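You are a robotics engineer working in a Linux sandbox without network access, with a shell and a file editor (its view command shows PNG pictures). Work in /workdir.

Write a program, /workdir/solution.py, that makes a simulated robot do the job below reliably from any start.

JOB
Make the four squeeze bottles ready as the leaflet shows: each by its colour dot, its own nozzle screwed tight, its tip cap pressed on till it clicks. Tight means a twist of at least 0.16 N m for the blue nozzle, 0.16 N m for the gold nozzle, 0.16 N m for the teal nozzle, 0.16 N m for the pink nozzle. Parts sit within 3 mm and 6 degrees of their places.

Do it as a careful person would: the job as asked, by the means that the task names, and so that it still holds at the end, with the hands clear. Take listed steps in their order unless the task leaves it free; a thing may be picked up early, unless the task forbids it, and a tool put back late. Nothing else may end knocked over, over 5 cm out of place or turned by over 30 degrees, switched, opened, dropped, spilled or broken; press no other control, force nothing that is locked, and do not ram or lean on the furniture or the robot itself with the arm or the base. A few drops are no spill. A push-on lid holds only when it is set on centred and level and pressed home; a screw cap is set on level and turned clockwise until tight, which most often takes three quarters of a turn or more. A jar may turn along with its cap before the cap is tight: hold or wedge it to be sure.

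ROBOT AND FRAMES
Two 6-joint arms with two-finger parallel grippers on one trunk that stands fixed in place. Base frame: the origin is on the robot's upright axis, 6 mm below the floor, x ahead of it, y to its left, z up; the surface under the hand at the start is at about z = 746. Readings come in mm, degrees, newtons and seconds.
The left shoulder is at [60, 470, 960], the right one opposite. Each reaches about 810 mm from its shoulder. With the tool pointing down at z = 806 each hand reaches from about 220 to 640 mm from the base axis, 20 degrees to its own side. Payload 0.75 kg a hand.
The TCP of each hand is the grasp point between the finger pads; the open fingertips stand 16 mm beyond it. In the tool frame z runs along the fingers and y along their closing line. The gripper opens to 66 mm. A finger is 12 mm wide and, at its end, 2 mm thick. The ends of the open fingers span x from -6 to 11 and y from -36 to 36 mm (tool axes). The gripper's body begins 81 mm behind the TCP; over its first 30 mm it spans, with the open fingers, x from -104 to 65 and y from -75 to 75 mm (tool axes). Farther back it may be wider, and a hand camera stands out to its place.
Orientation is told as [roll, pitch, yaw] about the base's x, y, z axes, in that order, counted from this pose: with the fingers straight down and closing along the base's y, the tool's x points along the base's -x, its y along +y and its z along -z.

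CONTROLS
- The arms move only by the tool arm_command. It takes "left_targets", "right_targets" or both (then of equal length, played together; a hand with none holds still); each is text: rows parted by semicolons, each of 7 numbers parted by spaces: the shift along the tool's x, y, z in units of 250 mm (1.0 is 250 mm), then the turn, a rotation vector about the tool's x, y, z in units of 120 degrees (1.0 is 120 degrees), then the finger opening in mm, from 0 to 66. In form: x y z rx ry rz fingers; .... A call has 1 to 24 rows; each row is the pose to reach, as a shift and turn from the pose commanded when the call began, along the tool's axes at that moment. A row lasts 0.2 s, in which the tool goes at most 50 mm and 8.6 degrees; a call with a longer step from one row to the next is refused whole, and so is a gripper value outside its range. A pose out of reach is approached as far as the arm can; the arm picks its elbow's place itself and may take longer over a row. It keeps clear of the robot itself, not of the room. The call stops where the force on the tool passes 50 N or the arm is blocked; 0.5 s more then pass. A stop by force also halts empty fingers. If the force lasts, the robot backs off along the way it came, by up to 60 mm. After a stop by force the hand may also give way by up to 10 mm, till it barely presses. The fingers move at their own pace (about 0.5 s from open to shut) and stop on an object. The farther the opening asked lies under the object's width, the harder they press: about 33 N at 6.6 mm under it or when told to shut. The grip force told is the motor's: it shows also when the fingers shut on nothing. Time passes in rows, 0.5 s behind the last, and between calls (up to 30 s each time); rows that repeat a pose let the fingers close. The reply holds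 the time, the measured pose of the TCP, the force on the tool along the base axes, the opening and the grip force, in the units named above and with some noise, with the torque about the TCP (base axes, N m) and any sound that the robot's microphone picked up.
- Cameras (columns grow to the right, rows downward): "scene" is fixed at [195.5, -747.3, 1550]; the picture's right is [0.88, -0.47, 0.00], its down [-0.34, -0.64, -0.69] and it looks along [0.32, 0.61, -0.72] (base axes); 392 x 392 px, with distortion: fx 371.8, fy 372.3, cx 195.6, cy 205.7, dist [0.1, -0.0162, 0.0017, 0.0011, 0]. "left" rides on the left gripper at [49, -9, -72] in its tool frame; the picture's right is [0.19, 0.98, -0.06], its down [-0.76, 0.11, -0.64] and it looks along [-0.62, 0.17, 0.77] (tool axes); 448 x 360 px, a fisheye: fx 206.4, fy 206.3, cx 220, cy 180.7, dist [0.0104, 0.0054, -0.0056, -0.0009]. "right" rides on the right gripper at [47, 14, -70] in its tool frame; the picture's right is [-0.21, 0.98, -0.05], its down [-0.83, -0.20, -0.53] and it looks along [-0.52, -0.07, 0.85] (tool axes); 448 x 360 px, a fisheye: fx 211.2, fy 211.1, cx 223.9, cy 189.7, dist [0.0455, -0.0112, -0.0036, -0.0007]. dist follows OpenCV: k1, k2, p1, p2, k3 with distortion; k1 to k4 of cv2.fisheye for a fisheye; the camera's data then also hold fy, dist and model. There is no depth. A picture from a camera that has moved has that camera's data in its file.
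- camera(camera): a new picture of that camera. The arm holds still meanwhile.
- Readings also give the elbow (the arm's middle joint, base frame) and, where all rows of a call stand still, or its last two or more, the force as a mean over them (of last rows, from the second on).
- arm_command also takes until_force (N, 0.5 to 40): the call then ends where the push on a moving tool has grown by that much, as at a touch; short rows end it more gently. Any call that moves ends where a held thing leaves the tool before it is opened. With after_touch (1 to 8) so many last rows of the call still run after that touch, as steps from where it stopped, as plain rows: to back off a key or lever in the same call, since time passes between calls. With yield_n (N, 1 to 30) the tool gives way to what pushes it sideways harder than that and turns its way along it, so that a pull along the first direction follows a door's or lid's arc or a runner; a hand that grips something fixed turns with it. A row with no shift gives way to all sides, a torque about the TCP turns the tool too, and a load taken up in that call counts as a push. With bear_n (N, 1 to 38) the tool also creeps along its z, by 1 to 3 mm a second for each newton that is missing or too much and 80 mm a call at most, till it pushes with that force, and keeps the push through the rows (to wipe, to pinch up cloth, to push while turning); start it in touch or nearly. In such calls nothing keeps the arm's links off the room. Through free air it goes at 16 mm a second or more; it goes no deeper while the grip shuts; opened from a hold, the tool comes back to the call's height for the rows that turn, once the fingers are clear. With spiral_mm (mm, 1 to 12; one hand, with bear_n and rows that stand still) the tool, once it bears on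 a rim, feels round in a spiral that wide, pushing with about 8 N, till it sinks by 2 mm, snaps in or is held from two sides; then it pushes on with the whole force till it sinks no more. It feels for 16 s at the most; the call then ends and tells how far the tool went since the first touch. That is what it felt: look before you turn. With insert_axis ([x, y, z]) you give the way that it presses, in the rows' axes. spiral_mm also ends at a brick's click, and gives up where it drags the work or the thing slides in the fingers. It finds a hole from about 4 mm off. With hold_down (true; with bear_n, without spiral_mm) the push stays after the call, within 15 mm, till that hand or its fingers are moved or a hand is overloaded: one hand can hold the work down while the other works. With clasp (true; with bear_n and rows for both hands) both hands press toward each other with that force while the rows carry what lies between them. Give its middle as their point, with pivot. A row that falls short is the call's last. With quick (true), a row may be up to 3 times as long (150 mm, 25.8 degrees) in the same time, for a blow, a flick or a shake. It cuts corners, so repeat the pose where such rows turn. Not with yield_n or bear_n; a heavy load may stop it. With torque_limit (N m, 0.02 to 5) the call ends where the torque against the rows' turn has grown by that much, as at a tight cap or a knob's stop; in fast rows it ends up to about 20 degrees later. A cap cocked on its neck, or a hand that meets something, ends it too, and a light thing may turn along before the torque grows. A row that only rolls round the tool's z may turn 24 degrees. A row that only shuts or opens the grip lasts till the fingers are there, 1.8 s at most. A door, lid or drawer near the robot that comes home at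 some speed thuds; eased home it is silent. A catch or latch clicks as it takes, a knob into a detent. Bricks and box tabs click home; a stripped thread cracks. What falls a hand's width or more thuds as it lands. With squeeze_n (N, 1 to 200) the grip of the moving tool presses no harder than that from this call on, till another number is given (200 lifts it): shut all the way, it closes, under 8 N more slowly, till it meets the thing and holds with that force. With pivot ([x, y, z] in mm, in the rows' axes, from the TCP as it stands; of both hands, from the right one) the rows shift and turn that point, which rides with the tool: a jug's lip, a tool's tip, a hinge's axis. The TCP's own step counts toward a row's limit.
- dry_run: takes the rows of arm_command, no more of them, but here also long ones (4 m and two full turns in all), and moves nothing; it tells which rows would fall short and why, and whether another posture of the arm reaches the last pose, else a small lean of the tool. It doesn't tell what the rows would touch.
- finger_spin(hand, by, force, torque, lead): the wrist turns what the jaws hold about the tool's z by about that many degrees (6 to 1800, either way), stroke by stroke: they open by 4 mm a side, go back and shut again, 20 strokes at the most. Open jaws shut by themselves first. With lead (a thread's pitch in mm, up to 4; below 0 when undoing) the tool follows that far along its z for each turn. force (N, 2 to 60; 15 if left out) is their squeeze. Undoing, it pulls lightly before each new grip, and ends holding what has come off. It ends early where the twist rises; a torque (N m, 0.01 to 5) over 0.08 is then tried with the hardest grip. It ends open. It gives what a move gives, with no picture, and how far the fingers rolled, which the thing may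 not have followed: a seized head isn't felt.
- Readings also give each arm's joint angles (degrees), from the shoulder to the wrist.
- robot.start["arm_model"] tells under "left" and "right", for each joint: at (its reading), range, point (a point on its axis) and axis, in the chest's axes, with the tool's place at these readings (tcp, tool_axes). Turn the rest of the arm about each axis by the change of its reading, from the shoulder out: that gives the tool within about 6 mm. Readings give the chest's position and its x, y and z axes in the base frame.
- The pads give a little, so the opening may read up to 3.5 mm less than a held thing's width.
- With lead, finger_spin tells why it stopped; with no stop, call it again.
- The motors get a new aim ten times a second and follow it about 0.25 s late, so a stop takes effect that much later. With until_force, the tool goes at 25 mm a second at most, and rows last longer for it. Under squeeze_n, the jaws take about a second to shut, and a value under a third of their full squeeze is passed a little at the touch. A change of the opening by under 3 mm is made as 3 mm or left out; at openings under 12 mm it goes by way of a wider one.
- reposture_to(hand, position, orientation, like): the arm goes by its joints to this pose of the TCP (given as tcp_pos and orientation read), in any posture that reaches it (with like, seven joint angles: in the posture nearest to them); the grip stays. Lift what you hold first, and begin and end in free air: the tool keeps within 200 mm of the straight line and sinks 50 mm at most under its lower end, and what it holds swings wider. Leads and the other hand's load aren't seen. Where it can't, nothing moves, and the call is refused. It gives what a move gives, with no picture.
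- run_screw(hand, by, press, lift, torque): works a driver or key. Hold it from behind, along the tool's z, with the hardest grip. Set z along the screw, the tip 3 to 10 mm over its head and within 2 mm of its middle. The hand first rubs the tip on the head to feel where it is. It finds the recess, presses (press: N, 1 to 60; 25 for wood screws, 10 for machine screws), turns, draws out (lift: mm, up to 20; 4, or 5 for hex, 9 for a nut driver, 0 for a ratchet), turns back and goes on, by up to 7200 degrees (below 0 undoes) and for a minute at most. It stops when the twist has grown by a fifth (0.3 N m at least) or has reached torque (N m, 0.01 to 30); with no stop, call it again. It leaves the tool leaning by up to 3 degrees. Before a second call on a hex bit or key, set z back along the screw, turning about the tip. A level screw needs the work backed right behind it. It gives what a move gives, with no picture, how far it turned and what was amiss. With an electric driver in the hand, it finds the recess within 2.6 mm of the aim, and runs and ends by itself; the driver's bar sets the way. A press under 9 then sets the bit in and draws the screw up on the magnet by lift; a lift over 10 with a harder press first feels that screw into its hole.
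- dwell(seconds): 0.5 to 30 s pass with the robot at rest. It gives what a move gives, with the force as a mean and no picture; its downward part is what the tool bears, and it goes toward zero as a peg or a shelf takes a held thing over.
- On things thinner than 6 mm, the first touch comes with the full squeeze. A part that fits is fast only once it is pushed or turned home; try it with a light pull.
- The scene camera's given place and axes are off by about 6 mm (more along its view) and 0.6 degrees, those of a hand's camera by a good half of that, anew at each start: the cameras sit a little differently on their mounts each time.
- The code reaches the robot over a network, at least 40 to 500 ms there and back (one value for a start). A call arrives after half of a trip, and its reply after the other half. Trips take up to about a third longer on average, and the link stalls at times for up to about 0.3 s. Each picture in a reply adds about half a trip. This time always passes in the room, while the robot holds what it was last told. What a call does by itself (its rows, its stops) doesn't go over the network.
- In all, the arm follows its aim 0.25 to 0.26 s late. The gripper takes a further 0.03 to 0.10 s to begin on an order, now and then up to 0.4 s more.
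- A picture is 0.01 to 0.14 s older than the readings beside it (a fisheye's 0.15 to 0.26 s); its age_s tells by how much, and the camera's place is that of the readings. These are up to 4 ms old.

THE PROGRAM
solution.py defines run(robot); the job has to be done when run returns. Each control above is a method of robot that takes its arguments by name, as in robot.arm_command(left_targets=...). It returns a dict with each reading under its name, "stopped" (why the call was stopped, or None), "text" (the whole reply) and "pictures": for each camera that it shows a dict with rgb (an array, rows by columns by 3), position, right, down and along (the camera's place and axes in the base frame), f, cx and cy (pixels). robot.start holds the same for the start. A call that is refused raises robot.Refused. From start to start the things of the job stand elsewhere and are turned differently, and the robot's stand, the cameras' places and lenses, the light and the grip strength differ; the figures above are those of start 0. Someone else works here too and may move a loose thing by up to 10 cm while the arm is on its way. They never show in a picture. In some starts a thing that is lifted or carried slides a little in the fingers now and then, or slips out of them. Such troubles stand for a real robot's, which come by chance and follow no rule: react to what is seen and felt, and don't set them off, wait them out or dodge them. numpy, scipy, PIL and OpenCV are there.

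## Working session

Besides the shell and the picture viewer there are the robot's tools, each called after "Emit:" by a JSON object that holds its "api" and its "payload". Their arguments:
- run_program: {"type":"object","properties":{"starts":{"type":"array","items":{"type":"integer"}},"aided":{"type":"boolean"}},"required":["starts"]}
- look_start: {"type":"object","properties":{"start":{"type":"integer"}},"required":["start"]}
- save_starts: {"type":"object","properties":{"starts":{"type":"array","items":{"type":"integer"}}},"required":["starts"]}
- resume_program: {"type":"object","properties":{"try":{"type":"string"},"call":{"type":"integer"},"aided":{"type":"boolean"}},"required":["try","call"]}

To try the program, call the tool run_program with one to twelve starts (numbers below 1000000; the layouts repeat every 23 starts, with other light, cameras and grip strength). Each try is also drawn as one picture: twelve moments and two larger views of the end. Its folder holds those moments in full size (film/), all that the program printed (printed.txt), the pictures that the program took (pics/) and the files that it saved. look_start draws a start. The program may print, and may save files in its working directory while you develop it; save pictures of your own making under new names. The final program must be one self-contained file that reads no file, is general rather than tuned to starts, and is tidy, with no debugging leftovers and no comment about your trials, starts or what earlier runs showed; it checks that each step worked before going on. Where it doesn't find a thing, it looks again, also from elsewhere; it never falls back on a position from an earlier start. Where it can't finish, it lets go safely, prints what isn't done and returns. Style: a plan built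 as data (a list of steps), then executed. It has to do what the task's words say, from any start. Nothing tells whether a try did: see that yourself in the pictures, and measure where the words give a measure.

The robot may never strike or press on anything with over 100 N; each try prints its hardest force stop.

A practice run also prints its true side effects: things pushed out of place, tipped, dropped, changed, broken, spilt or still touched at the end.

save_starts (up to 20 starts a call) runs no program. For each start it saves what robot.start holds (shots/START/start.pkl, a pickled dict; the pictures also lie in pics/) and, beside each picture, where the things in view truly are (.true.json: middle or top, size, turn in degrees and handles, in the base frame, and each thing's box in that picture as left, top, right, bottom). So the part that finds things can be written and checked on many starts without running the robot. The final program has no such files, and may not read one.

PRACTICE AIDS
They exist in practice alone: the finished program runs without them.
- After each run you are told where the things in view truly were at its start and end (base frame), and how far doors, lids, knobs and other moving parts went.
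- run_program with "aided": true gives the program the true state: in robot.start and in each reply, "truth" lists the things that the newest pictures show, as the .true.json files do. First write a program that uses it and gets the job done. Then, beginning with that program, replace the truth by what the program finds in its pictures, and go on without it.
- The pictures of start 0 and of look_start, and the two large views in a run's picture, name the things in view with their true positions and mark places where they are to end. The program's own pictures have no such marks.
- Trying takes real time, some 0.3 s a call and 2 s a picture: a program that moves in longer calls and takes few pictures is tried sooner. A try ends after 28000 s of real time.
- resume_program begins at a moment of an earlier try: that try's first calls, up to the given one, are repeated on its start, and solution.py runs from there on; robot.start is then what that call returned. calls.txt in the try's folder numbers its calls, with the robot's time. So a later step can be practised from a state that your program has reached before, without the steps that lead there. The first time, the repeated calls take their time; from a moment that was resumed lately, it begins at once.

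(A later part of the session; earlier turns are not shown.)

```bash
cd /workdir && cat src/pa_work.py src/pb_plan.py
```

```text
# ------------------------------------------------------------------------------------------------
# The handiwork
# ------------------------------------------------------------------------------------------------

SNUG_TWIST, TIGHT_TWIST = 0.11, 0.25      # N m; the job asks for 0.16

# Where a part is tried, in turn, round the place where its seat is seen.
PROBES = np.vstack([np.zeros(3), 2.0 * about("z", [0, 180, 60, 240, 120, 300])[..., 0], 3.8 * about("z", np.arange(0, 1800, 150))[..., 0]])


class Worker(Scout):
    def reach_over(self, arm, part, grasp, tool):
        """Brings the open hand over the part; gives the tool's pose for the grasp as a last look corrects it."""
        if arm.load:
            raise Setback(f"the {arm.side} hand is not free")
        arm.set_fingers(grasp.opening)
        self.go(arm, arm.kinematics.joints_for(shifted(tool, HOVER * way_out(tool))))
        view, spot = arm.look(), place(part.pose)
        if part.seated:
            shift = self.scene.sight_stack(part.colour, view)
            shift, there = shift + place(part.pose) - spot, True
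        else:
            fit = fit_shape(part.shape, part.pose, [view], view.across(spot, 3, 0.3), (8, 5, 3, 2, 1.5), [self.scene.open_to(view, spot, [part])])
            shift, there = place(fit.pose) - spot, fit.quality > 0.3
            part.pose = shifted(part.pose, shift * there)
        if not there or norm(shift) > 5:
            grasp.cost += 2
            raise Setback(f"the {part} has moved")
        return shifted(tool, shift)

    def close_on(self, arm, part, grasp, tool, squeeze):
        """Brings the open fingers round the part and shuts them."""
        if norm(place(arm.pose) - place(tool)) > 15:
            arm.slide(shifted(tool, 6 * way_out(tool)))
        arm.settle(tool)
        arm.set_fingers(0, squeeze)
        if not -4.5 < arm.opening - grasp.width < 2.5:
            grasp.cost += 5
            raise Setback(f"the fingers did not get a proper hold of the {part}")

    def release(self, arm, part):
        """Opens the fingers, again and again if the part is seen to cling to one of them."""
        width = arm.opening
        for again in range(4):
            if again:
                arm.set_fingers(0, 8)
            for more in (5, 15):
                arm.set_fingers(min(width + more, WIDE_OPEN))
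            view, spot = arm.look(), place(part.pose)
            closing = view.tool[:3, 1]
            stayed, *clinging = (fit_shape(part.shape, shifted(part.pose, side * closing), [view], view.across(spot, 1.5, 2), (8, 5, 3, 2, 1.5))
                                 for side in (0, -7, 7))
            if not any(fit.sure and fit.quality > max(stayed.quality - 0.05, 0.55) and abs((place(fit.pose) - spot) @ closing) > 4.5 for fit in clinging):
                return

    def let_go(self, arm, part=None):
        """Opens the fingers and draws them off upward."""
        if arm.load:
            part, arm.load = arm.load, None
            part.pose = part.at_rest(arm.pose @ arm.grip)
        if arm.asked_opening == 0 and part:
            self.release(arm, part)
        elif arm.asked_opening == 0:
            arm.set_fingers(min(arm.opening + 15, WIDE_OPEN))
        self.rise(arm, way_out(arm.pose))

    def rise(self, arm, way=UP):
        for distance in (HOVER, HOVER / 2):
            target = shifted(arm.pose, distance * way)
            if joint_room(arm.kinematics.joints_for(target)) > -6:
                return arm.slide(target)
        arm.swing([arm.joints - [0, 5, 0, 0, 0, 0]])

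    def check_grip(self, arm):
        """Measures how the part sits in the fingers, where it may have slid; gives the view."""
        part = arm.load
        if arm.opening < 4:
            part.pose = arm.load = None
            raise Setback(f"the {part} has slipped out of the fingers")
        view = arm.look()
        expected = view.tool @ arm.grip
        fit = fit_shape(part.shape, expected, [view], view.across(place(view.tool), 1.0, 0.4), (5, 3, 2, 1.5))
        sliding = np.kron(np.eye(2), axes(view.tool)) * [3, 0.5, 3, 0.5, 8, 0.5]
        slid = max((fit_shape(part.shape, nudged(expected, sliding @ [x, 0, z, 0, 0, 0]), [view], sliding, (12, 8, 5, 3, 2, 1.5),
                              expected=expected) for x, z in ((0, 0), (2, 1), (-2, 1), (0, 3))), key=lambda each: each.quality)
        if slid.quality > fit.quality + (0.04 if norm(place(slid.pose) - place(fit.pose)) > 2 + part.radius / 10 else 0.2):
            fit = slid
        part.pose, arm.grip = fit.pose, inverse(view.tool) @ fit.pose
        return view

    def pick_up(self, arm, part, grasp, tool):
        self.close_on(arm, part, grasp, self.reach_over(arm, part, grasp, tool), LIGHT_GRIP)
        change = gap(part.nearest_alike(inverse(arm.pose) @ part.pose, grasp.grip), grasp.grip)
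        arm.load, arm.grip = part, nudged(grasp.grip, change * [1, 0, 1, 0, 1, 0])     # the pads square up the rest
        self.rise(arm)
        self.check_grip(arm)

    def put_down(self, arm, tool):
        pose = tool @ arm.grip
        self.go(arm, arm.kinematics.joints_for(shifted(tool, 30 * UP)))
        self.check_grip(arm)
        arm.lower(shifted(pose @ inverse(arm.grip), -1.5 * UP), 1.5)
        arm.ease_off()
        self.let_go(arm)

    def sight_seat(self, arm, view):
        """With the part held over its seat: the tool's pose that puts it there, from one picture of both."""
        part = arm.load
        shift = self.scene.sight_stack(part.colour, view)
        return part.nearest_alike(shifted(self.scene.seat(part), shift), view.tool @ arm.grip) @ inverse(arm.grip)

    def came_along(self, part, view, lift):
        """Whether what is under the held part has been lifted with it, which shows that the two are joined."""
        scene = self.scene
        return bool(scene.stack(part.colour)) and (scene.fit_stack(part.colour, view, 1, lift).quality
                                                   > scene.fit_stack(part.colour, view, 1).quality + 0.1)

    def feel_way_in(self, arm):
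        """Lowers the held part at one place after the other until it goes in; gives the tool's pose for its seat."""
        part = arm.load
        entry = part.ENTRY * part.scale
        view, arm.sounds = self.check_grip(arm), ""
        for probe in PROBES:
            tool = self.sight_seat(arm, view)
            height = arm.lower(shifted(tool, probe), entry)
            if height < entry - max(3.5, entry / 4) or arm.clicked:
                return tool
            touch = arm.pose
            arm.settle(shifted(touch, 13 * UP), 1.5)
            view = self.check_grip(arm)
            if self.came_along(part, view, place(view.tool) - place(touch)):
                arm.lower(shifted(touch, -UP), 1)
                return touch
            if height > entry + 7:
                break
        raise Setback(f"the {part} does not go in")

    def set_in_place(self, arm, tool):
        part = arm.load
        self.go(arm, arm.kinematics.joints_for(shifted(tool, (part.ENTRY + 17) * UP)))
        arm.slide(shifted(tool, (part.ENTRY + 13) * UP))
        self.push_home(arm, part, self.feel_way_in(arm))
        self.let_go(arm)
        if not self.review(arm, part):
            raise Setback(f"the {part} has not stayed in its place")

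    def push_home(self, arm, part, tool):
        if isinstance(part, Cap):
            arm.set_fingers(0)
            part.fast = arm.press(range(6, 39, 4), lambda: arm.clicked)
        else:
            arm.press((3, 6, 9), lambda: arm.height_over(tool) < 1.5)

    def mount(self, part):
        """Gets the part to its seat."""
        for _ in range(5):
            seat = place(self.scene.seat(part))
            if part.pose is None and not self.review(self.free_arms(seat)[0], part):
                self.find(part, seat)
            if part.seated:
                return
            part.fast, part.turned = False, 0
            self.inspect(part)
            itinerary = Itinerary(self.scene, part)
            arm, grasp, tool = itinerary.how_to_take()
            self.pick_up(arm, part, grasp, tool)
            arrives, tool = itinerary.where_to(arm, grasp.width)
            (self.set_in_place if arrives else self.put_down)(arm, tool)
        if not part.seated:
            raise Setback(f"the {part} has not got to its place")

    def tighten(self, nozzle):
        """Runs the nozzle down until it is snug, then tightens it in a short stroke of its own."""
        if nozzle.fast:
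            return
        stroke = Stroke(self.scene, nozzle)
        arm, stops = stroke.arm, 0
        stroke.tool = self.reach_over(arm, nozzle, stroke.grasp, stroke.tool)
        arm.slide(stroke.pose(0))
        stroke.rehearse()
        for _ in range(900 // stroke.span + 8):
            firm = stops > 0 or nozzle.turned > 1.2 * nozzle.TURNS
            self.close_on(arm, nozzle, stroke.grasp, stroke.pose(0), FULL_GRIP if firm else LIGHT_GRIP)
            if firm:     # the push keeps the holder from turning along
                stopped = stroke.turn(4, min(stroke.span, 36), 3, TIGHT_TWIST)
            else:
                stopped = stroke.turn(35 if nozzle.turned + stroke.span < 0.75 * nozzle.TURNS else 12, stroke.span, 1, SNUG_TWIST)
            stops, early = stops + 1 if stopped else 0, nozzle.turned < 0.75 * nozzle.TURNS
            nozzle.fast = firm and stops > 3 * early
            slipping = firm and not stopped and (nozzle.turned > 1.2 * nozzle.TURNS or stroke.twist(4) > SNUG_TWIST)
            # Too low down, a fingertip rubs on the bottle and stops the stroke early; too high up, the fingers slip.
            nozzle.grip_height = np.clip(nozzle.grip_height + (stopped and early) - 1.5 * slipping, -4, 3)
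            if nozzle.fast or slipping:
                break
            if firm:
                self.release(arm, nozzle)
            else:
                arm.set_fingers(stroke.grasp.opening)
            stroke.go_back()
        self.let_go(arm, nozzle)
        if not (self.review(arm, nozzle) and nozzle.fast):
            raise Setback(f"the {nozzle} has not come tight")

    def click(self, cap):
        """Takes hold of a cap that is on its tip but has not clicked, and presses it again."""
        if not cap.fast:
            arm, grasp, tool = Itinerary(self.scene, cap).how_to_take()
            self.close_on(arm, cap, grasp, self.reach_over(arm, cap, grasp, tool), LIGHT_GRIP)
            arm.sounds = ""
            self.push_home(arm, cap, tool)
            self.let_go(arm, cap)
            if not (self.review(arm, cap) and cap.fast):
                raise Setback(f"the {cap} has not clicked")

    def recover(self):
        """After a setback: lifts the hands away, makes sure of the holder's place and puts down what is held."""
        for arm in self.arms:
            if arm.load:
                self.rise(arm)
                self.check_grip(arm)
            elif arm.asked_opening == 0 or self.scene.clearance(arm, arm.joints[None], arm.opening)[0] < 15:
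                self.let_go(arm)
        self.find_holder()
        for arm in self.arms:
            if arm.load:
                itinerary = Itinerary(self.scene, arm.load)
                itinerary.ahead[0] = np.inf
                self.put_down(arm, itinerary.where_to(arm, arm.opening)[1])

    def park(self):
        """Takes the hands out of the way; what is still held is first lowered onto whatever is under it."""
        for arm in self.arms:
            if arm.load:
                arm.lower(shifted(arm.pose, (self.scene.table - arm.load.floor(arm.pose @ arm.grip)) * UP), np.inf)
                self.let_go(arm)
            arm.swing(self.route(arm, arm.home))


# ------------------------------------------------------------------------------------------------
# The plan
# ------------------------------------------------------------------------------------------------

ROUNDS, ATTEMPTS = 3, 3


@dataclass
class Step:
    wording: str
    part: Part
    actions: tuple       # methods of the worker, each of which checks its own result
    after: "Step"        # the step that this one builds on, if any
    done: bool = False


def make_plan(scene):
    """The leaflet's three stages, each a list of steps that begins with the pocket hardest to reach."""
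    def reach(colour):
        return min(norm(place(scene.seat(scene.parts[Bottle, colour])) - arm.kinematics.shoulder) for arm in scene.arms)

    colours = sorted(COLOURS, key=reach, reverse=True)
    stages = [[None] * len(colours)]
    for kind, wording, actions in ((Bottle, "stand the {} by its dot", (Worker.mount,)),
                                   (Nozzle, "screw the {} on tight", (Worker.mount, Worker.tighten)),
                                   (Cap, "press the {} on till it clicks", (Worker.mount, Worker.click))):
        parts = [scene.parts[kind, colour] for colour in colours]
        stages.append([Step(wording.format(part), part, actions, after) for part, after in zip(parts, stages[-1])])
    return stages[1:]


def attempt(robot, action, *arguments):
    """Tells whether the action went through."""
    try:
        action(*arguments)
    except (Setback, robot.Refused) as trouble:
        print(f"Setback: {trouble}")
        return False
    return True


def carry_out(robot, worker, stage):
    """Tries each step a few times, and comes back to it after the others, which may have been in its way."""
    for step in ROUNDS * stage:
        for _ in range(ATTEMPTS):
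            if not step.done and (step.after is None or step.after.done):
                step.done = all(attempt(robot, action, worker, step.part) for action in step.actions)
                if not step.done:
                    any(attempt(robot, worker.recover) for _ in range(ATTEMPTS))


def run(robot):
    worker = Worker(robot)
    if any(attempt(robot, worker.survey) for _ in range(ATTEMPTS)):
        plan = make_plan(worker.scene)
        for stage in plan:
            carry_out(robot, worker, stage)
        left = [step.wording for stage in plan for step in stage if not step.done]
    else:
        left = ["the whole job"]
    attempt(robot, worker.park)
    print("Not done: " + "; ".join(left) if left else "All four bottles are ready.")
```

```bash
cd /workdir && cat src/p9_planning.py
```

```text
# ------------------------------------------------------------------------------------------------
# Choosing hands, grasps and the places where a part is put down on its way
# ------------------------------------------------------------------------------------------------

HOVER = 45.0
REGRASP_COST = 8.0


def way_out(tool):
    """Upward, as nearly as the fingers can slide along what is between them."""
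    closing = tool[..., :3, 1]
    return unit(UP - closing * closing[..., 2:])


def cheapest(costs):
    return np.unravel_index(np.argmin(costs), np.shape(costs))


def rate_grasps(scene, arm, part, pose, grasps, lenience=0.0):
    """For each grasp and each turn about the part's axis: the cost of holding it there, and the tool's pose."""
    tools = part.alike(pose) @ inverse(np.array([grasp.grip for grasp in grasps]))[:, None]
    costs = np.full(tools.shape[:2], np.inf)
    openings = np.array([grasp.opening for grasp in grasps])
    height = part.floor(pose) - scene.table
    floor_error = 0 if scene.holder_block().distance(place(pose) - height * UP) < part.top / 2 else wrap(height, BOARD)
    for opening in set(openings):
        rows, columns = np.nonzero((openings == opening)[:, None] & (lean(tools) > 98 - lenience))
        tool = tools[rows, columns]
        q, above = arm.kinematics.joints_for(np.stack([tool, shifted(tool, HOVER * way_out(tool))]))
        slack = np.minimum(joint_room(q), joint_room(above)) + lenience
        good = (slack > 1) & (np.abs(q - above).max(-1) < 40)
        if good.any():
            room = scene.clearance(arm, q[good], opening, [part], floor_error) + lenience
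            costs[rows[good], columns[good]] = np.where(room > 1.5, 30 / np.clip(room, 1, 8) + 40 / (np.minimum(slack[good], 30) + 4), np.inf)
    return costs + [[grasp.cost] for grasp in grasps], tools


def resting_poses(scene, part):
    """Poses on free, even spots: between the arms, and in easy reach of each."""
    spots = grid(range(240, 620, 12), range(-480, 481, 12), [0])
    spots[:, 2] = scene.ground(spots)
    room = np.min([block.distance(spots + 10 * UP) for block in scene.blocks([part])], 0)
    merit = np.minimum(room, 90) + 10 * np.minimum(scene.flat[scene.cells(spots)], part.top + 14)
    attitudes = np.vstack([grid([0] if part.round else [0, 30, 60], [0]), grid(range(0, 360, 60), [90])])
    rotations = about("z", attitudes[:, 0]) @ about("y", attitudes[:, 1])
    return [pose for wanted in ([320, 0], [400, 230], [400, -230])
            for pose in part.resting(spots[np.argmax(merit - 0.3 * norm(spots[:, :2] - wanted))], rotations)]


class Itinerary:
    """The cheapest way for a part to its seat: in one grasp, or put down and taken anew at stops on the way."""

    def __init__(self, scene, part):
        self.scene, self.part = scene, part
        for self.lenience in (0, 3):
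            self.stops = [scene.seat(part)]
            self.ahead = np.zeros(1)       # the cost from each stop on
            self.in_hand = self.rate(self.stops[0]) + [grasp.fitting_cost for grasp in part.grasps]
            taking = self.rate(part.pose)
            if (taking + self.in_hand).min() > 36:
                self.add_stops(resting_poses(scene, part))
            if (taking + self.in_hand).min() < np.inf:
                break

    def rate(self, pose):
        return np.array([rate_grasps(self.scene, arm, self.part, pose, self.part.grasps, self.lenience)[0].min(1) for arm in self.scene.arms])

    def add_stops(self, poses):
        costs = np.array([self.rate(pose) for pose in poses])
        for _ in range(4):
            ahead = REGRASP_COST + lean(np.array(poses)) / 30 + (costs + self.in_hand).min((1, 2))
            self.in_hand = np.minimum(self.in_hand, (costs + ahead[:, None, None]).min(0))
        self.stops, self.ahead = self.stops + poses, np.r_[self.ahead, ahead]

    def how_to_take(self):
        """The arm, the grasp and the tool's pose for taking the part from where it is."""
        costs, tools = zip(*(rate_grasps(self.scene, arm, self.part, self.part.pose, self.part.grasps, self.lenience)
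                             for arm in self.scene.arms))
        costs = costs + self.in_hand[..., None]
        if costs.min() == np.inf:
            raise Setback(f"there is no way to get the {self.part} to its place")
        hand, grasp, spin = cheapest(costs)
        return self.scene.arms[hand], self.part.grasps[grasp], tools[hand][grasp, spin]

    def where_to(self, arm, width):
        """For the grip that the arm has really got: whether it can go on to the seat, and the tool's pose at the next stop."""
        for lenience in (0, 4):
            costs, tools = zip(*(rate_grasps(self.scene, arm, self.part, stop, [Grasp(arm.grip, width)], 2 + lenience) for stop in self.stops))
            costs = np.array(costs)[:, 0] + self.ahead[:, None]
            if costs.min() < np.inf:
                stop, spin = cheapest(costs)
                return stop == 0, tools[stop][0, spin]
            if len(self.stops) == 1:
                self.add_stops(resting_poses(self.scene, self.part))
            self.ahead[1:] = np.minimum(self.ahead[1:], 500)
        raise Setback(f"there is no place to put the {self.part}")


class Stroke:
    """The best arc along which a hand can turn a seated nozzle clockwise, again and again."""

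    def __init__(self, scene, nozzle):
        grasps, options = nozzle.turning_grasps, []
        for arm in scene.arms:
            costs, tools = rate_grasps(scene, arm, nozzle, shifted(scene.seat(nozzle), (nozzle.sunk - nozzle.THREAD) * UP), grasps)
            q = arm.kinematics.joints_for(tools)
            pace = np.nan_to_num(np.abs(q - np.roll(q, 1, 1)).max(-1), nan=999)
            steps = np.where(pace < 35, np.maximum(costs, np.roll(costs, 1, 1)) + pace / 10, np.inf) + (180 - lean(tools)) / 15
            worst = steps
            for count in range(2, 15):
                worst = np.maximum(worst, np.roll(steps, count - 1, 1))
                options.append((worst.min() + 70 / count, arm, grasps[cheapest(worst)[0]], tools[cheapest(worst)], 10 * count))
        cost, self.arm, self.grasp, self.tool, self.span = min(options, key=lambda option: option[0])
        if cost == np.inf:
            raise Setback(f"there is no room to turn the {nozzle}")
        self.nozzle, self.angle, self.idle = nozzle, 0, None

    def pose(self, angle, push=0.0):
        """The tool's pose that far into the stroke. It follows the thread, and aims lower by the push."""
        height = self.nozzle.grip_height + (self.span - angle) / 360 * self.nozzle.LEAD - push
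        return self.tool @ self.grasp.grip @ frame(np.multiply.outer(height, UP), about("z", np.negative(angle))) @ inverse(self.grasp.grip)

    def move_to(self, angle, push=0.0, leeway=0.8):
        self.arm.trace(self.pose(np.linspace(self.angle, angle, int(abs(angle - self.angle) / 3) + 2), push), leeway)
        self.angle = angle

    def go_back(self):
        self.move_to(0, leeway=1.8)
        self.arm.rest()

    def rehearse(self):
        """Goes through the stroke with open fingers, to learn what the joints' friction reads as."""
        self.idle = []
        for angle in np.linspace(0, self.span, max(self.span // 12, 5) + 1)[1:]:
            self.move_to(angle)
            self.idle.append((angle, self.arm.twist(3 if angle < 40 else 1)))
        self.go_back()

    def twist(self, samples):
        angles, idle = np.transpose(self.idle)
        return self.arm.twist(samples) - np.average(idle, weights=np.exp(-((angles - self.angle) / 12) ** 2))

    def turn(self, step, end, push, limit):
        """Turns the held nozzle step by step; tells whether the twist has reached the limit."""
        for angle in np.linspace(0, end, int(np.ceil(end / step)) + 1)[1:]:
            self.nozzle.turned += angle - self.angle
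            self.move_to(angle, push)
            if self.twist(1) > limit - 0.02 and self.twist(4) > limit:
                return True
        return False
```

```bash
cd /workdir && cat src/p5_parts.py
```

```text
# ------------------------------------------------------------------------------------------------
# The loose parts. A part's z axis points up when it is fitted; its origin is the middle of its
# coloured body.
# ------------------------------------------------------------------------------------------------

@dataclass
class Block:
    """A box, with the edges along its z axis rounded, that stands for a thing to keep clear of."""
    pose: np.ndarray
    half: np.ndarray
    rounding: float = 3.0

    def cloud(self, count=2):
        return carry(self.pose, self.half * grid(*[np.linspace(-1, 1, count)] * 3))

    def distance(self, points):
        x, y, end = np.moveaxis(np.abs((points - place(self.pose)) @ axes(self.pose)) - self.half, -1, 0)
        side = np.hypot(np.maximum(x + self.rounding, 0), np.maximum(y + self.rounding, 0)) - self.rounding
        return np.where((side > 0) & (end > 0), np.hypot(side, end), np.maximum(side, end))


class Piece:
    """A convex piece of one colour."""

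    def __init__(self, corners, colour):
        self.corners, self.colour = corners, colour
        self.middle = corners.mean(0)
        self.faces = np.unique(ConvexHull(corners).equations.round(5), axis=0)

    def block(self, pose):
        low, high = self.corners.min(0), self.corners.max(0)
        rounding = (np.sqrt(2) * high[0] - norm(self.corners[:, :2]).max()) / (np.sqrt(2) - 1)
        return Block(pose @ frame((low + high) / 2), (high - low) / 2, rounding)

    def outline(self, eye):
        forward = unit(self.middle - eye)
        across = np.linalg.svd(forward[None])[2][1:]
        offsets = self.corners - eye
        flat = offsets @ across.T / np.maximum(offsets @ forward, 1)[:, None]
        loop = self.corners[cv2.convexHull(flat.astype(np.float32) * 100, returnPoints=False)[:, 0]]
        sides = np.roll(loop, -1, 0) - loop
        lengths = norm(sides @ across.T) + 1e-9
        ends = np.cumsum(lengths)
        marks = np.linspace(0, ends[-1], int(np.clip(ends[-1] / 1.3, 16, 100)), endpoint=False)
        side = np.searchsorted(ends, marks, side="right")
        points = loop[side] + sides[side] * (1 - (ends[side] - marks) / lengths[side])[:, None]
        return points, unit(points - self.middle), unit(sides[side])

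    def met_at(self, eye, points):
        """How far along the way from the eye to each point the piece is met; infinite if it is not."""
        speed = (points - eye) @ self.faces[:, :3].T + 1e-12
        times = -(self.faces[:, :3] @ eye + self.faces[:, 3]) / speed
        enters, leaves = np.where(speed < 0, times, 0).max(1), np.where(speed > 0, times, np.inf).min(1)
        return np.where(enters < leaves, enters, np.inf)


class Solid:
    """A shape made of convex pieces, among other pieces that may hide some of its outline."""

    def __init__(self, pieces, among=()):
        self.pieces, self.among = pieces, list(among)
        self.corners = np.vstack([piece.corners for piece in pieces])

    def outline(self, eye):
        outlines = []
        for index, piece in enumerate(self.pieces):
            points, outward, along = piece.outline(eye)
            shown = np.ones(len(points), bool)
            for other in self.pieces + self.among:
                if other is not piece:
                    met = other.met_at(eye, points + 0.4 * outward)
                    shown &= met == np.inf if other.colour == piece.colour else met > 1
            outlines.append((points[shown], outward[shown], along[shown], np.full(shown.sum(), index)))
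        return [np.concatenate(column) for column in zip(*outlines)]

    def edge_signal(self, view, lines, kinds):
        colours = sample(view.rgb, lines, cv2.INTER_CUBIC)
        tint = np.choose(kinds[:, None], [sample(view.tints[piece.colour], lines) for piece in self.pieces])
        inside, outside = tint[:, :-8], tint[:, 8:]
        shaded = np.array([piece.colour == "white" for piece in self.pieces])[kinds, None] * np.clip((inside - 0.45) * 5, 0, 0.35)
        return norm(colours[:, 5:-3] - colours[:, 3:-5]), np.clip((inside - outside) / 0.2, shaded, 1)


def lathe(profile):
    """The corners of a round piece, from (radius, height) pairs."""
    spokes = about("z", np.arange(0, 360, 11.25))[..., 0]
    return np.vstack([radius * spokes + height * UP for radius, height in profile])


def rounded_box(half, radius):
    ball = unit(grid([0, 1], [0, 1], [0, 1])[1:])
    return np.vstack([signs * (np.array(half) - radius + radius * ball) for signs in grid([-1, 1], [-1, 1], [-1, 1])])


@dataclass
class Grasp:
    grip: np.ndarray     # the part's pose in the tool's frame
    width: float
    cost: float = 0.0
    fitting_cost: float = 0.0

    @property
    def opening(self):
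        return self.width + 14


def across_axis(pitch, height, overreach, spin=0):
    """A grip across a part's axis at that height. At pitch 0 the fingers come from the part's top."""
    return frame([1.7, 0, FINGER[0, 0] - overreach], about("y", 180 + pitch) @ about("z", spin)) @ frame(-height * UP)


def along_axis(side, overreach):
    """A grip in which the fingers close along a part's axis."""
    return frame([1.7, 0, FINGER[0, 0] - overreach], about("x", 90 * side))


class Part:
    """A loose part. The sizes are those of a set whose holder is 280 mm long."""

    NAME = ""
    BODY, WHITE = [], []           # corners of the coloured and of the white pieces
    RESTS = ()                     # the leans at which it can lie on the table
    SPINS = range(0, 360, 10)      # turns about its axis that make no difference
    SEAT = 0.0                     # its height over the holder's top when it is set in its place
    ENTRY = 0.0                    # how far it sinks from the rim to its seat

    def __init__(self, colour, scale):
        self.colour, self.scale = colour, scale
        self.shape = Solid([Piece(scale * corners, colour) for corners in self.BODY]
                           + [Piece(scale * corners, "white") for corners in self.WHITE])
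        self.body = self.shape.pieces[0].corners
        self.radius = self.body[:, 0].max()
        self.foot, self.top = self.shape.corners[:, 2].min(), self.shape.corners[:, 2].max()
        self.round = len(self.SPINS) > 4
        self.pose = None
        self.seated, self.fast = False, False      # whether it is on its seat; whether tight or clicked there
        self.turned = 0                            # how far it has been turned there

    def __str__(self):
        return f"{self.colour} {self.NAME}"

    @property
    def sunk(self):
        """How far it has sunk since it was set in its place."""
        return 0.0

    def resting(self, spot, rotation):
        """The pose in which its lowest point is level with the spot."""
        return frame(spot - (rotation[..., 2, :] @ self.shape.corners.T).min(-1)[..., None] * UP, rotation)

    def at_rest(self, pose):
        """The pose with its lean set to that of a rest, if it is close to one."""
        change = min(np.subtract(self.RESTS, lean(pose)), key=abs)
        return nudged(pose, np.r_[0, 0, 0, unit(np.cross(UP, pose[:3, 2])) * change * (abs(change) < 75 / self.radius)])

    def variants(self, pose):
        """The pose, and those that a fit may mistake for it."""
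        swivels = about("z", [0, -25, 25, -50, 50, 90]) @ axes(pose)
        others = [swivels @ about("x", 180), about("y", self.RESTS)] if self.round else []
        return frame(place(pose), np.vstack([swivels, *others]))

    def floor(self, pose):
        return carry(pose, self.shape.corners)[:, 2].min()

    def balls(self):
        """Balls (x, y, z, radius) along its axis that cover it."""
        return grid([0], [0], np.linspace(self.foot + 0.6 * self.radius, self.top - 0.6 * self.radius, 5), [1.3 * self.radius])

    def alike(self, pose):
        """The poses that cannot be told from this one."""
        if self.round:
            pose = frame(place(pose), about("z", heading(pose[:3, 2])) @ about("y", lean(pose)))
        return pose @ frame(rotation=about("z", self.SPINS))

    def nearest_alike(self, pose, other):
        """Of the poses that cannot be told from this one, the one nearest to the other."""
        relative = axes(pose).T @ axes(other)
        spin = np.degrees(np.arctan2(relative[1, 0] - relative[0, 1], relative[0, 0] + relative[1, 1]))
        return pose @ frame(rotation=about("z", spin if self.round else 90 * round(spin / 90)))


PITCHES = np.arange(-140, 141, 10)


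def sighting_cost(pitch):
    """Low at the pitches at which the camera sees the held part from its side, with the seat below it."""
    return max(abs(pitch - 30) - 12, 0) / 10 + 4 * (pitch < 0)


class Bottle(Part):
    NAME, RESTS, SPINS = "bottle", (0, 90), range(0, 360, 90)
    SEAT, ENTRY = 12.2, 28.0
    BODY = [rounded_box([19.8, 19.8, 40.2], 4.9), lathe([(16, 40.2), (11, 45.4)])]
    WHITE = [lathe([(11.2, 45.4), (11.2, 56.5)])]

    @cached_property
    def grasps(self):
        by_body = [Grasp(across_axis(pitch, 28 * self.scale, 14), 2 * self.radius, abs(pitch) / 40, -min(pitch, 0) / 20)
                   for pitch in PITCHES]
        by_neck = [Grasp(across_axis(pitch, 51 * self.scale, 5 - abs(pitch) / 25, spin), 22.4 * self.scale, 8 + abs(pitch) / 20, 30)
                   for pitch in (-90, -45, -30, 30, 45, 55, 65, 90, 115) for spin in range(0, 90, 15)]
        return by_body + by_neck


class Nozzle(Part):
    NAME, RESTS = "nozzle", (0, 90, 114)
    SEAT, ENTRY = 70.1, 6.8
    THREAD, LEAD = 6.0, 3.0      # how far it sinks as it is screwed on: in all, and in one turn
    TURNS = 360 * THREAD / LEAD
    grip_height = 0.0            # how much higher than usual it is gripped for turning
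    BODY = [lathe([(14.85, -8.2), (14.85, 8.2)])]
    WHITE = [lathe([(9.1, 8.2), (6.2, 22.6)]), lathe([(3.5, 22.6), (3.5, 34.2), (2.7, 35.2)])]

    @cached_property
    def grasps(self):
        heights = np.maximum(about("z", np.abs(PITCHES))[:, :2, 0] @ [7.5, 4.8] - 6.3, 0)     # the fingertips end above its foot
        by_collar = [Grasp(across_axis(pitch, height, 7.5), 2 * self.radius, 0, sighting_cost(pitch)) for pitch, height in zip(PITCHES, heights)]
        by_edge = [Grasp(along_axis(side, -10 * self.scale), 16.4 * self.scale, 20, np.inf) for side in (-1, 1)]
        return by_collar + by_edge

    @property
    def sunk(self):
        return self.THREAD * (1 if self.fast else min(self.turned / self.TURNS, 1))

    @cached_property
    def turning_grasps(self):
        """Grasps so high on the collar that the fingertips stay off the bottle's shoulder."""
        pitches = PITCHES[np.abs(PITCHES) < 85]
        heights = np.abs(about("z", pitches)[:, :2, 0]) @ [6, 8.5] - 3.5
        return [Grasp(across_axis(pitch, height, 6), 2 * self.radius) for pitch, height in zip(pitches, heights)]


class Cap(Part):
    NAME, RESTS = "tip cap", (0, 90, 180)
    SEAT, ENTRY = 97.1, 12.6
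    BODY = [lathe([(6.45, -10.4), (6.45, 7.3), (4.5, 10.4)])]

    @cached_property
    def grasps(self):
        cosine, sine = np.abs(about("z", PITCHES)[:, :2, 0].T)
        overreach = np.where(sine > 0.4, np.minimum((self.radius - 0.8 - 4.8 * cosine) / (sine + 1e-6), 6), 6)
        by_sides = [Grasp(across_axis(pitch, 0, over), 2 * self.radius, 6 / over, sighting_cost(pitch))
                    for pitch, over in zip(PITCHES, overreach)]
        return by_sides + [Grasp(along_axis(side, over), 2 * self.top, 18 - 2 * over, np.inf) for side in (-1, 1) for over in (1.5, 4)]


KINDS = (Bottle, Nozzle, Cap)


def patches(view, colour):
    """The hulls of the patches of a colour, at several strengths, each with its middle."""
    tint = view.tints[colour] * view.free
    for level in (0.3, 0.45, 0.6, 0.72) if colour == "gold" else (0.12, 0.3):
        mask = cv2.morphologyEx((tint > level).astype(np.uint8), cv2.MORPH_CLOSE, np.ones((3, 3)))
        for contour in cv2.findContours(mask, cv2.RETR_EXTERNAL, cv2.CHAIN_APPROX_SIMPLE)[0]:
            hull = cv2.convexHull(contour).astype(np.float32)
            moments = cv2.moments(hull)
            if moments["m00"] > 12:
                yield hull, np.array([moments["m10"], moments["m01"]]) / moments["m00"]


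def overlap(hull, pixels):
    """How well the hull of the pixels matches a hull, from 0 to 1."""
    other = cv2.convexHull(pixels.astype(np.float32))
    common = cv2.intersectConvexConvex(hull, other)[0]
    return common / (cv2.contourArea(hull) + cv2.contourArea(other) - common + 1e-6)


def leads(part, views, masks, level, allowed):
    """Where patches of its colour suggest that the part lies: for each such place, its likeliest poses."""
    attitudes = np.vstack([grid(range(0, 360, 15) if rest % 180 else [0] if part.round else range(0, 90, 15), [rest])
                           for rest in part.RESTS])
    poses = part.resting(level * UP, about("z", attitudes[:, 0]) @ about("y", attitudes[:, 1]))
    hints = []
    for view, mask in zip(views, masks):
        for hull, middle in patches(view, part.colour):
            spots = view.on_level(middle, poses[:, 2, 3])
            width = np.sqrt(cv2.contourArea(hull)) * norm(spots[0] - place(view.pose)) / view.focal[0]
            if 0.9 < width / part.radius < 4.5 and mask[int(middle[1]), int(middle[0])] and allowed(spots[0]):
                merits = np.array([overlap(hull, pixels) for pixels in view.project(carry(frame(spots, axes(poses)), part.body))])
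                hints.append((merits, spots, view))
    groups = []
    for merits, spots, view in sorted((hint for hint in hints if hint[0].max() > 0.45), key=lambda hint: -hint[0].max()):
        for centre, group in groups:
            if norm(spots - centre).min() < 10 + part.radius:
                group.setdefault(view, (merits ** 4, spots))
                break
        else:
            groups.append((spots[merits.argmax()], {view: (merits ** 4, spots)}))
    found = []
    for _, group in groups:
        merits, spots = map(np.array, zip(*group.values()))
        sights = spots - np.array([place(view.pose) for view in group])[:, None]
        across = 1.02 * np.eye(3) - unit(sights)[..., None] * unit(sights)[..., None, :]     # a view tells little along its ray
        weights = across * ((merits + 1e-6) / norm(sights) ** 2)[..., None, None]
        spots = np.linalg.solve(weights.sum(0), (weights @ spots[..., None]).sum(0))[..., 0]
        spots[:, 2] = poses[:, 2, 3]
        found.append((merits.sum(0).max(), frame(spots, axes(poses))[np.argsort(-merits.sum(0))]))
    return [likely for _, likely in sorted(found, key=lambda lead: -lead[0])]


def distinct(poses, count):
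    """The first few poses whose axes point different ways."""
    kept = []
    for pose in poses:
        if all(pose[:3, 2] @ other[:3, 2] < 0.8 for other in kept):
            kept.append(pose)
    return kept[:count]
```

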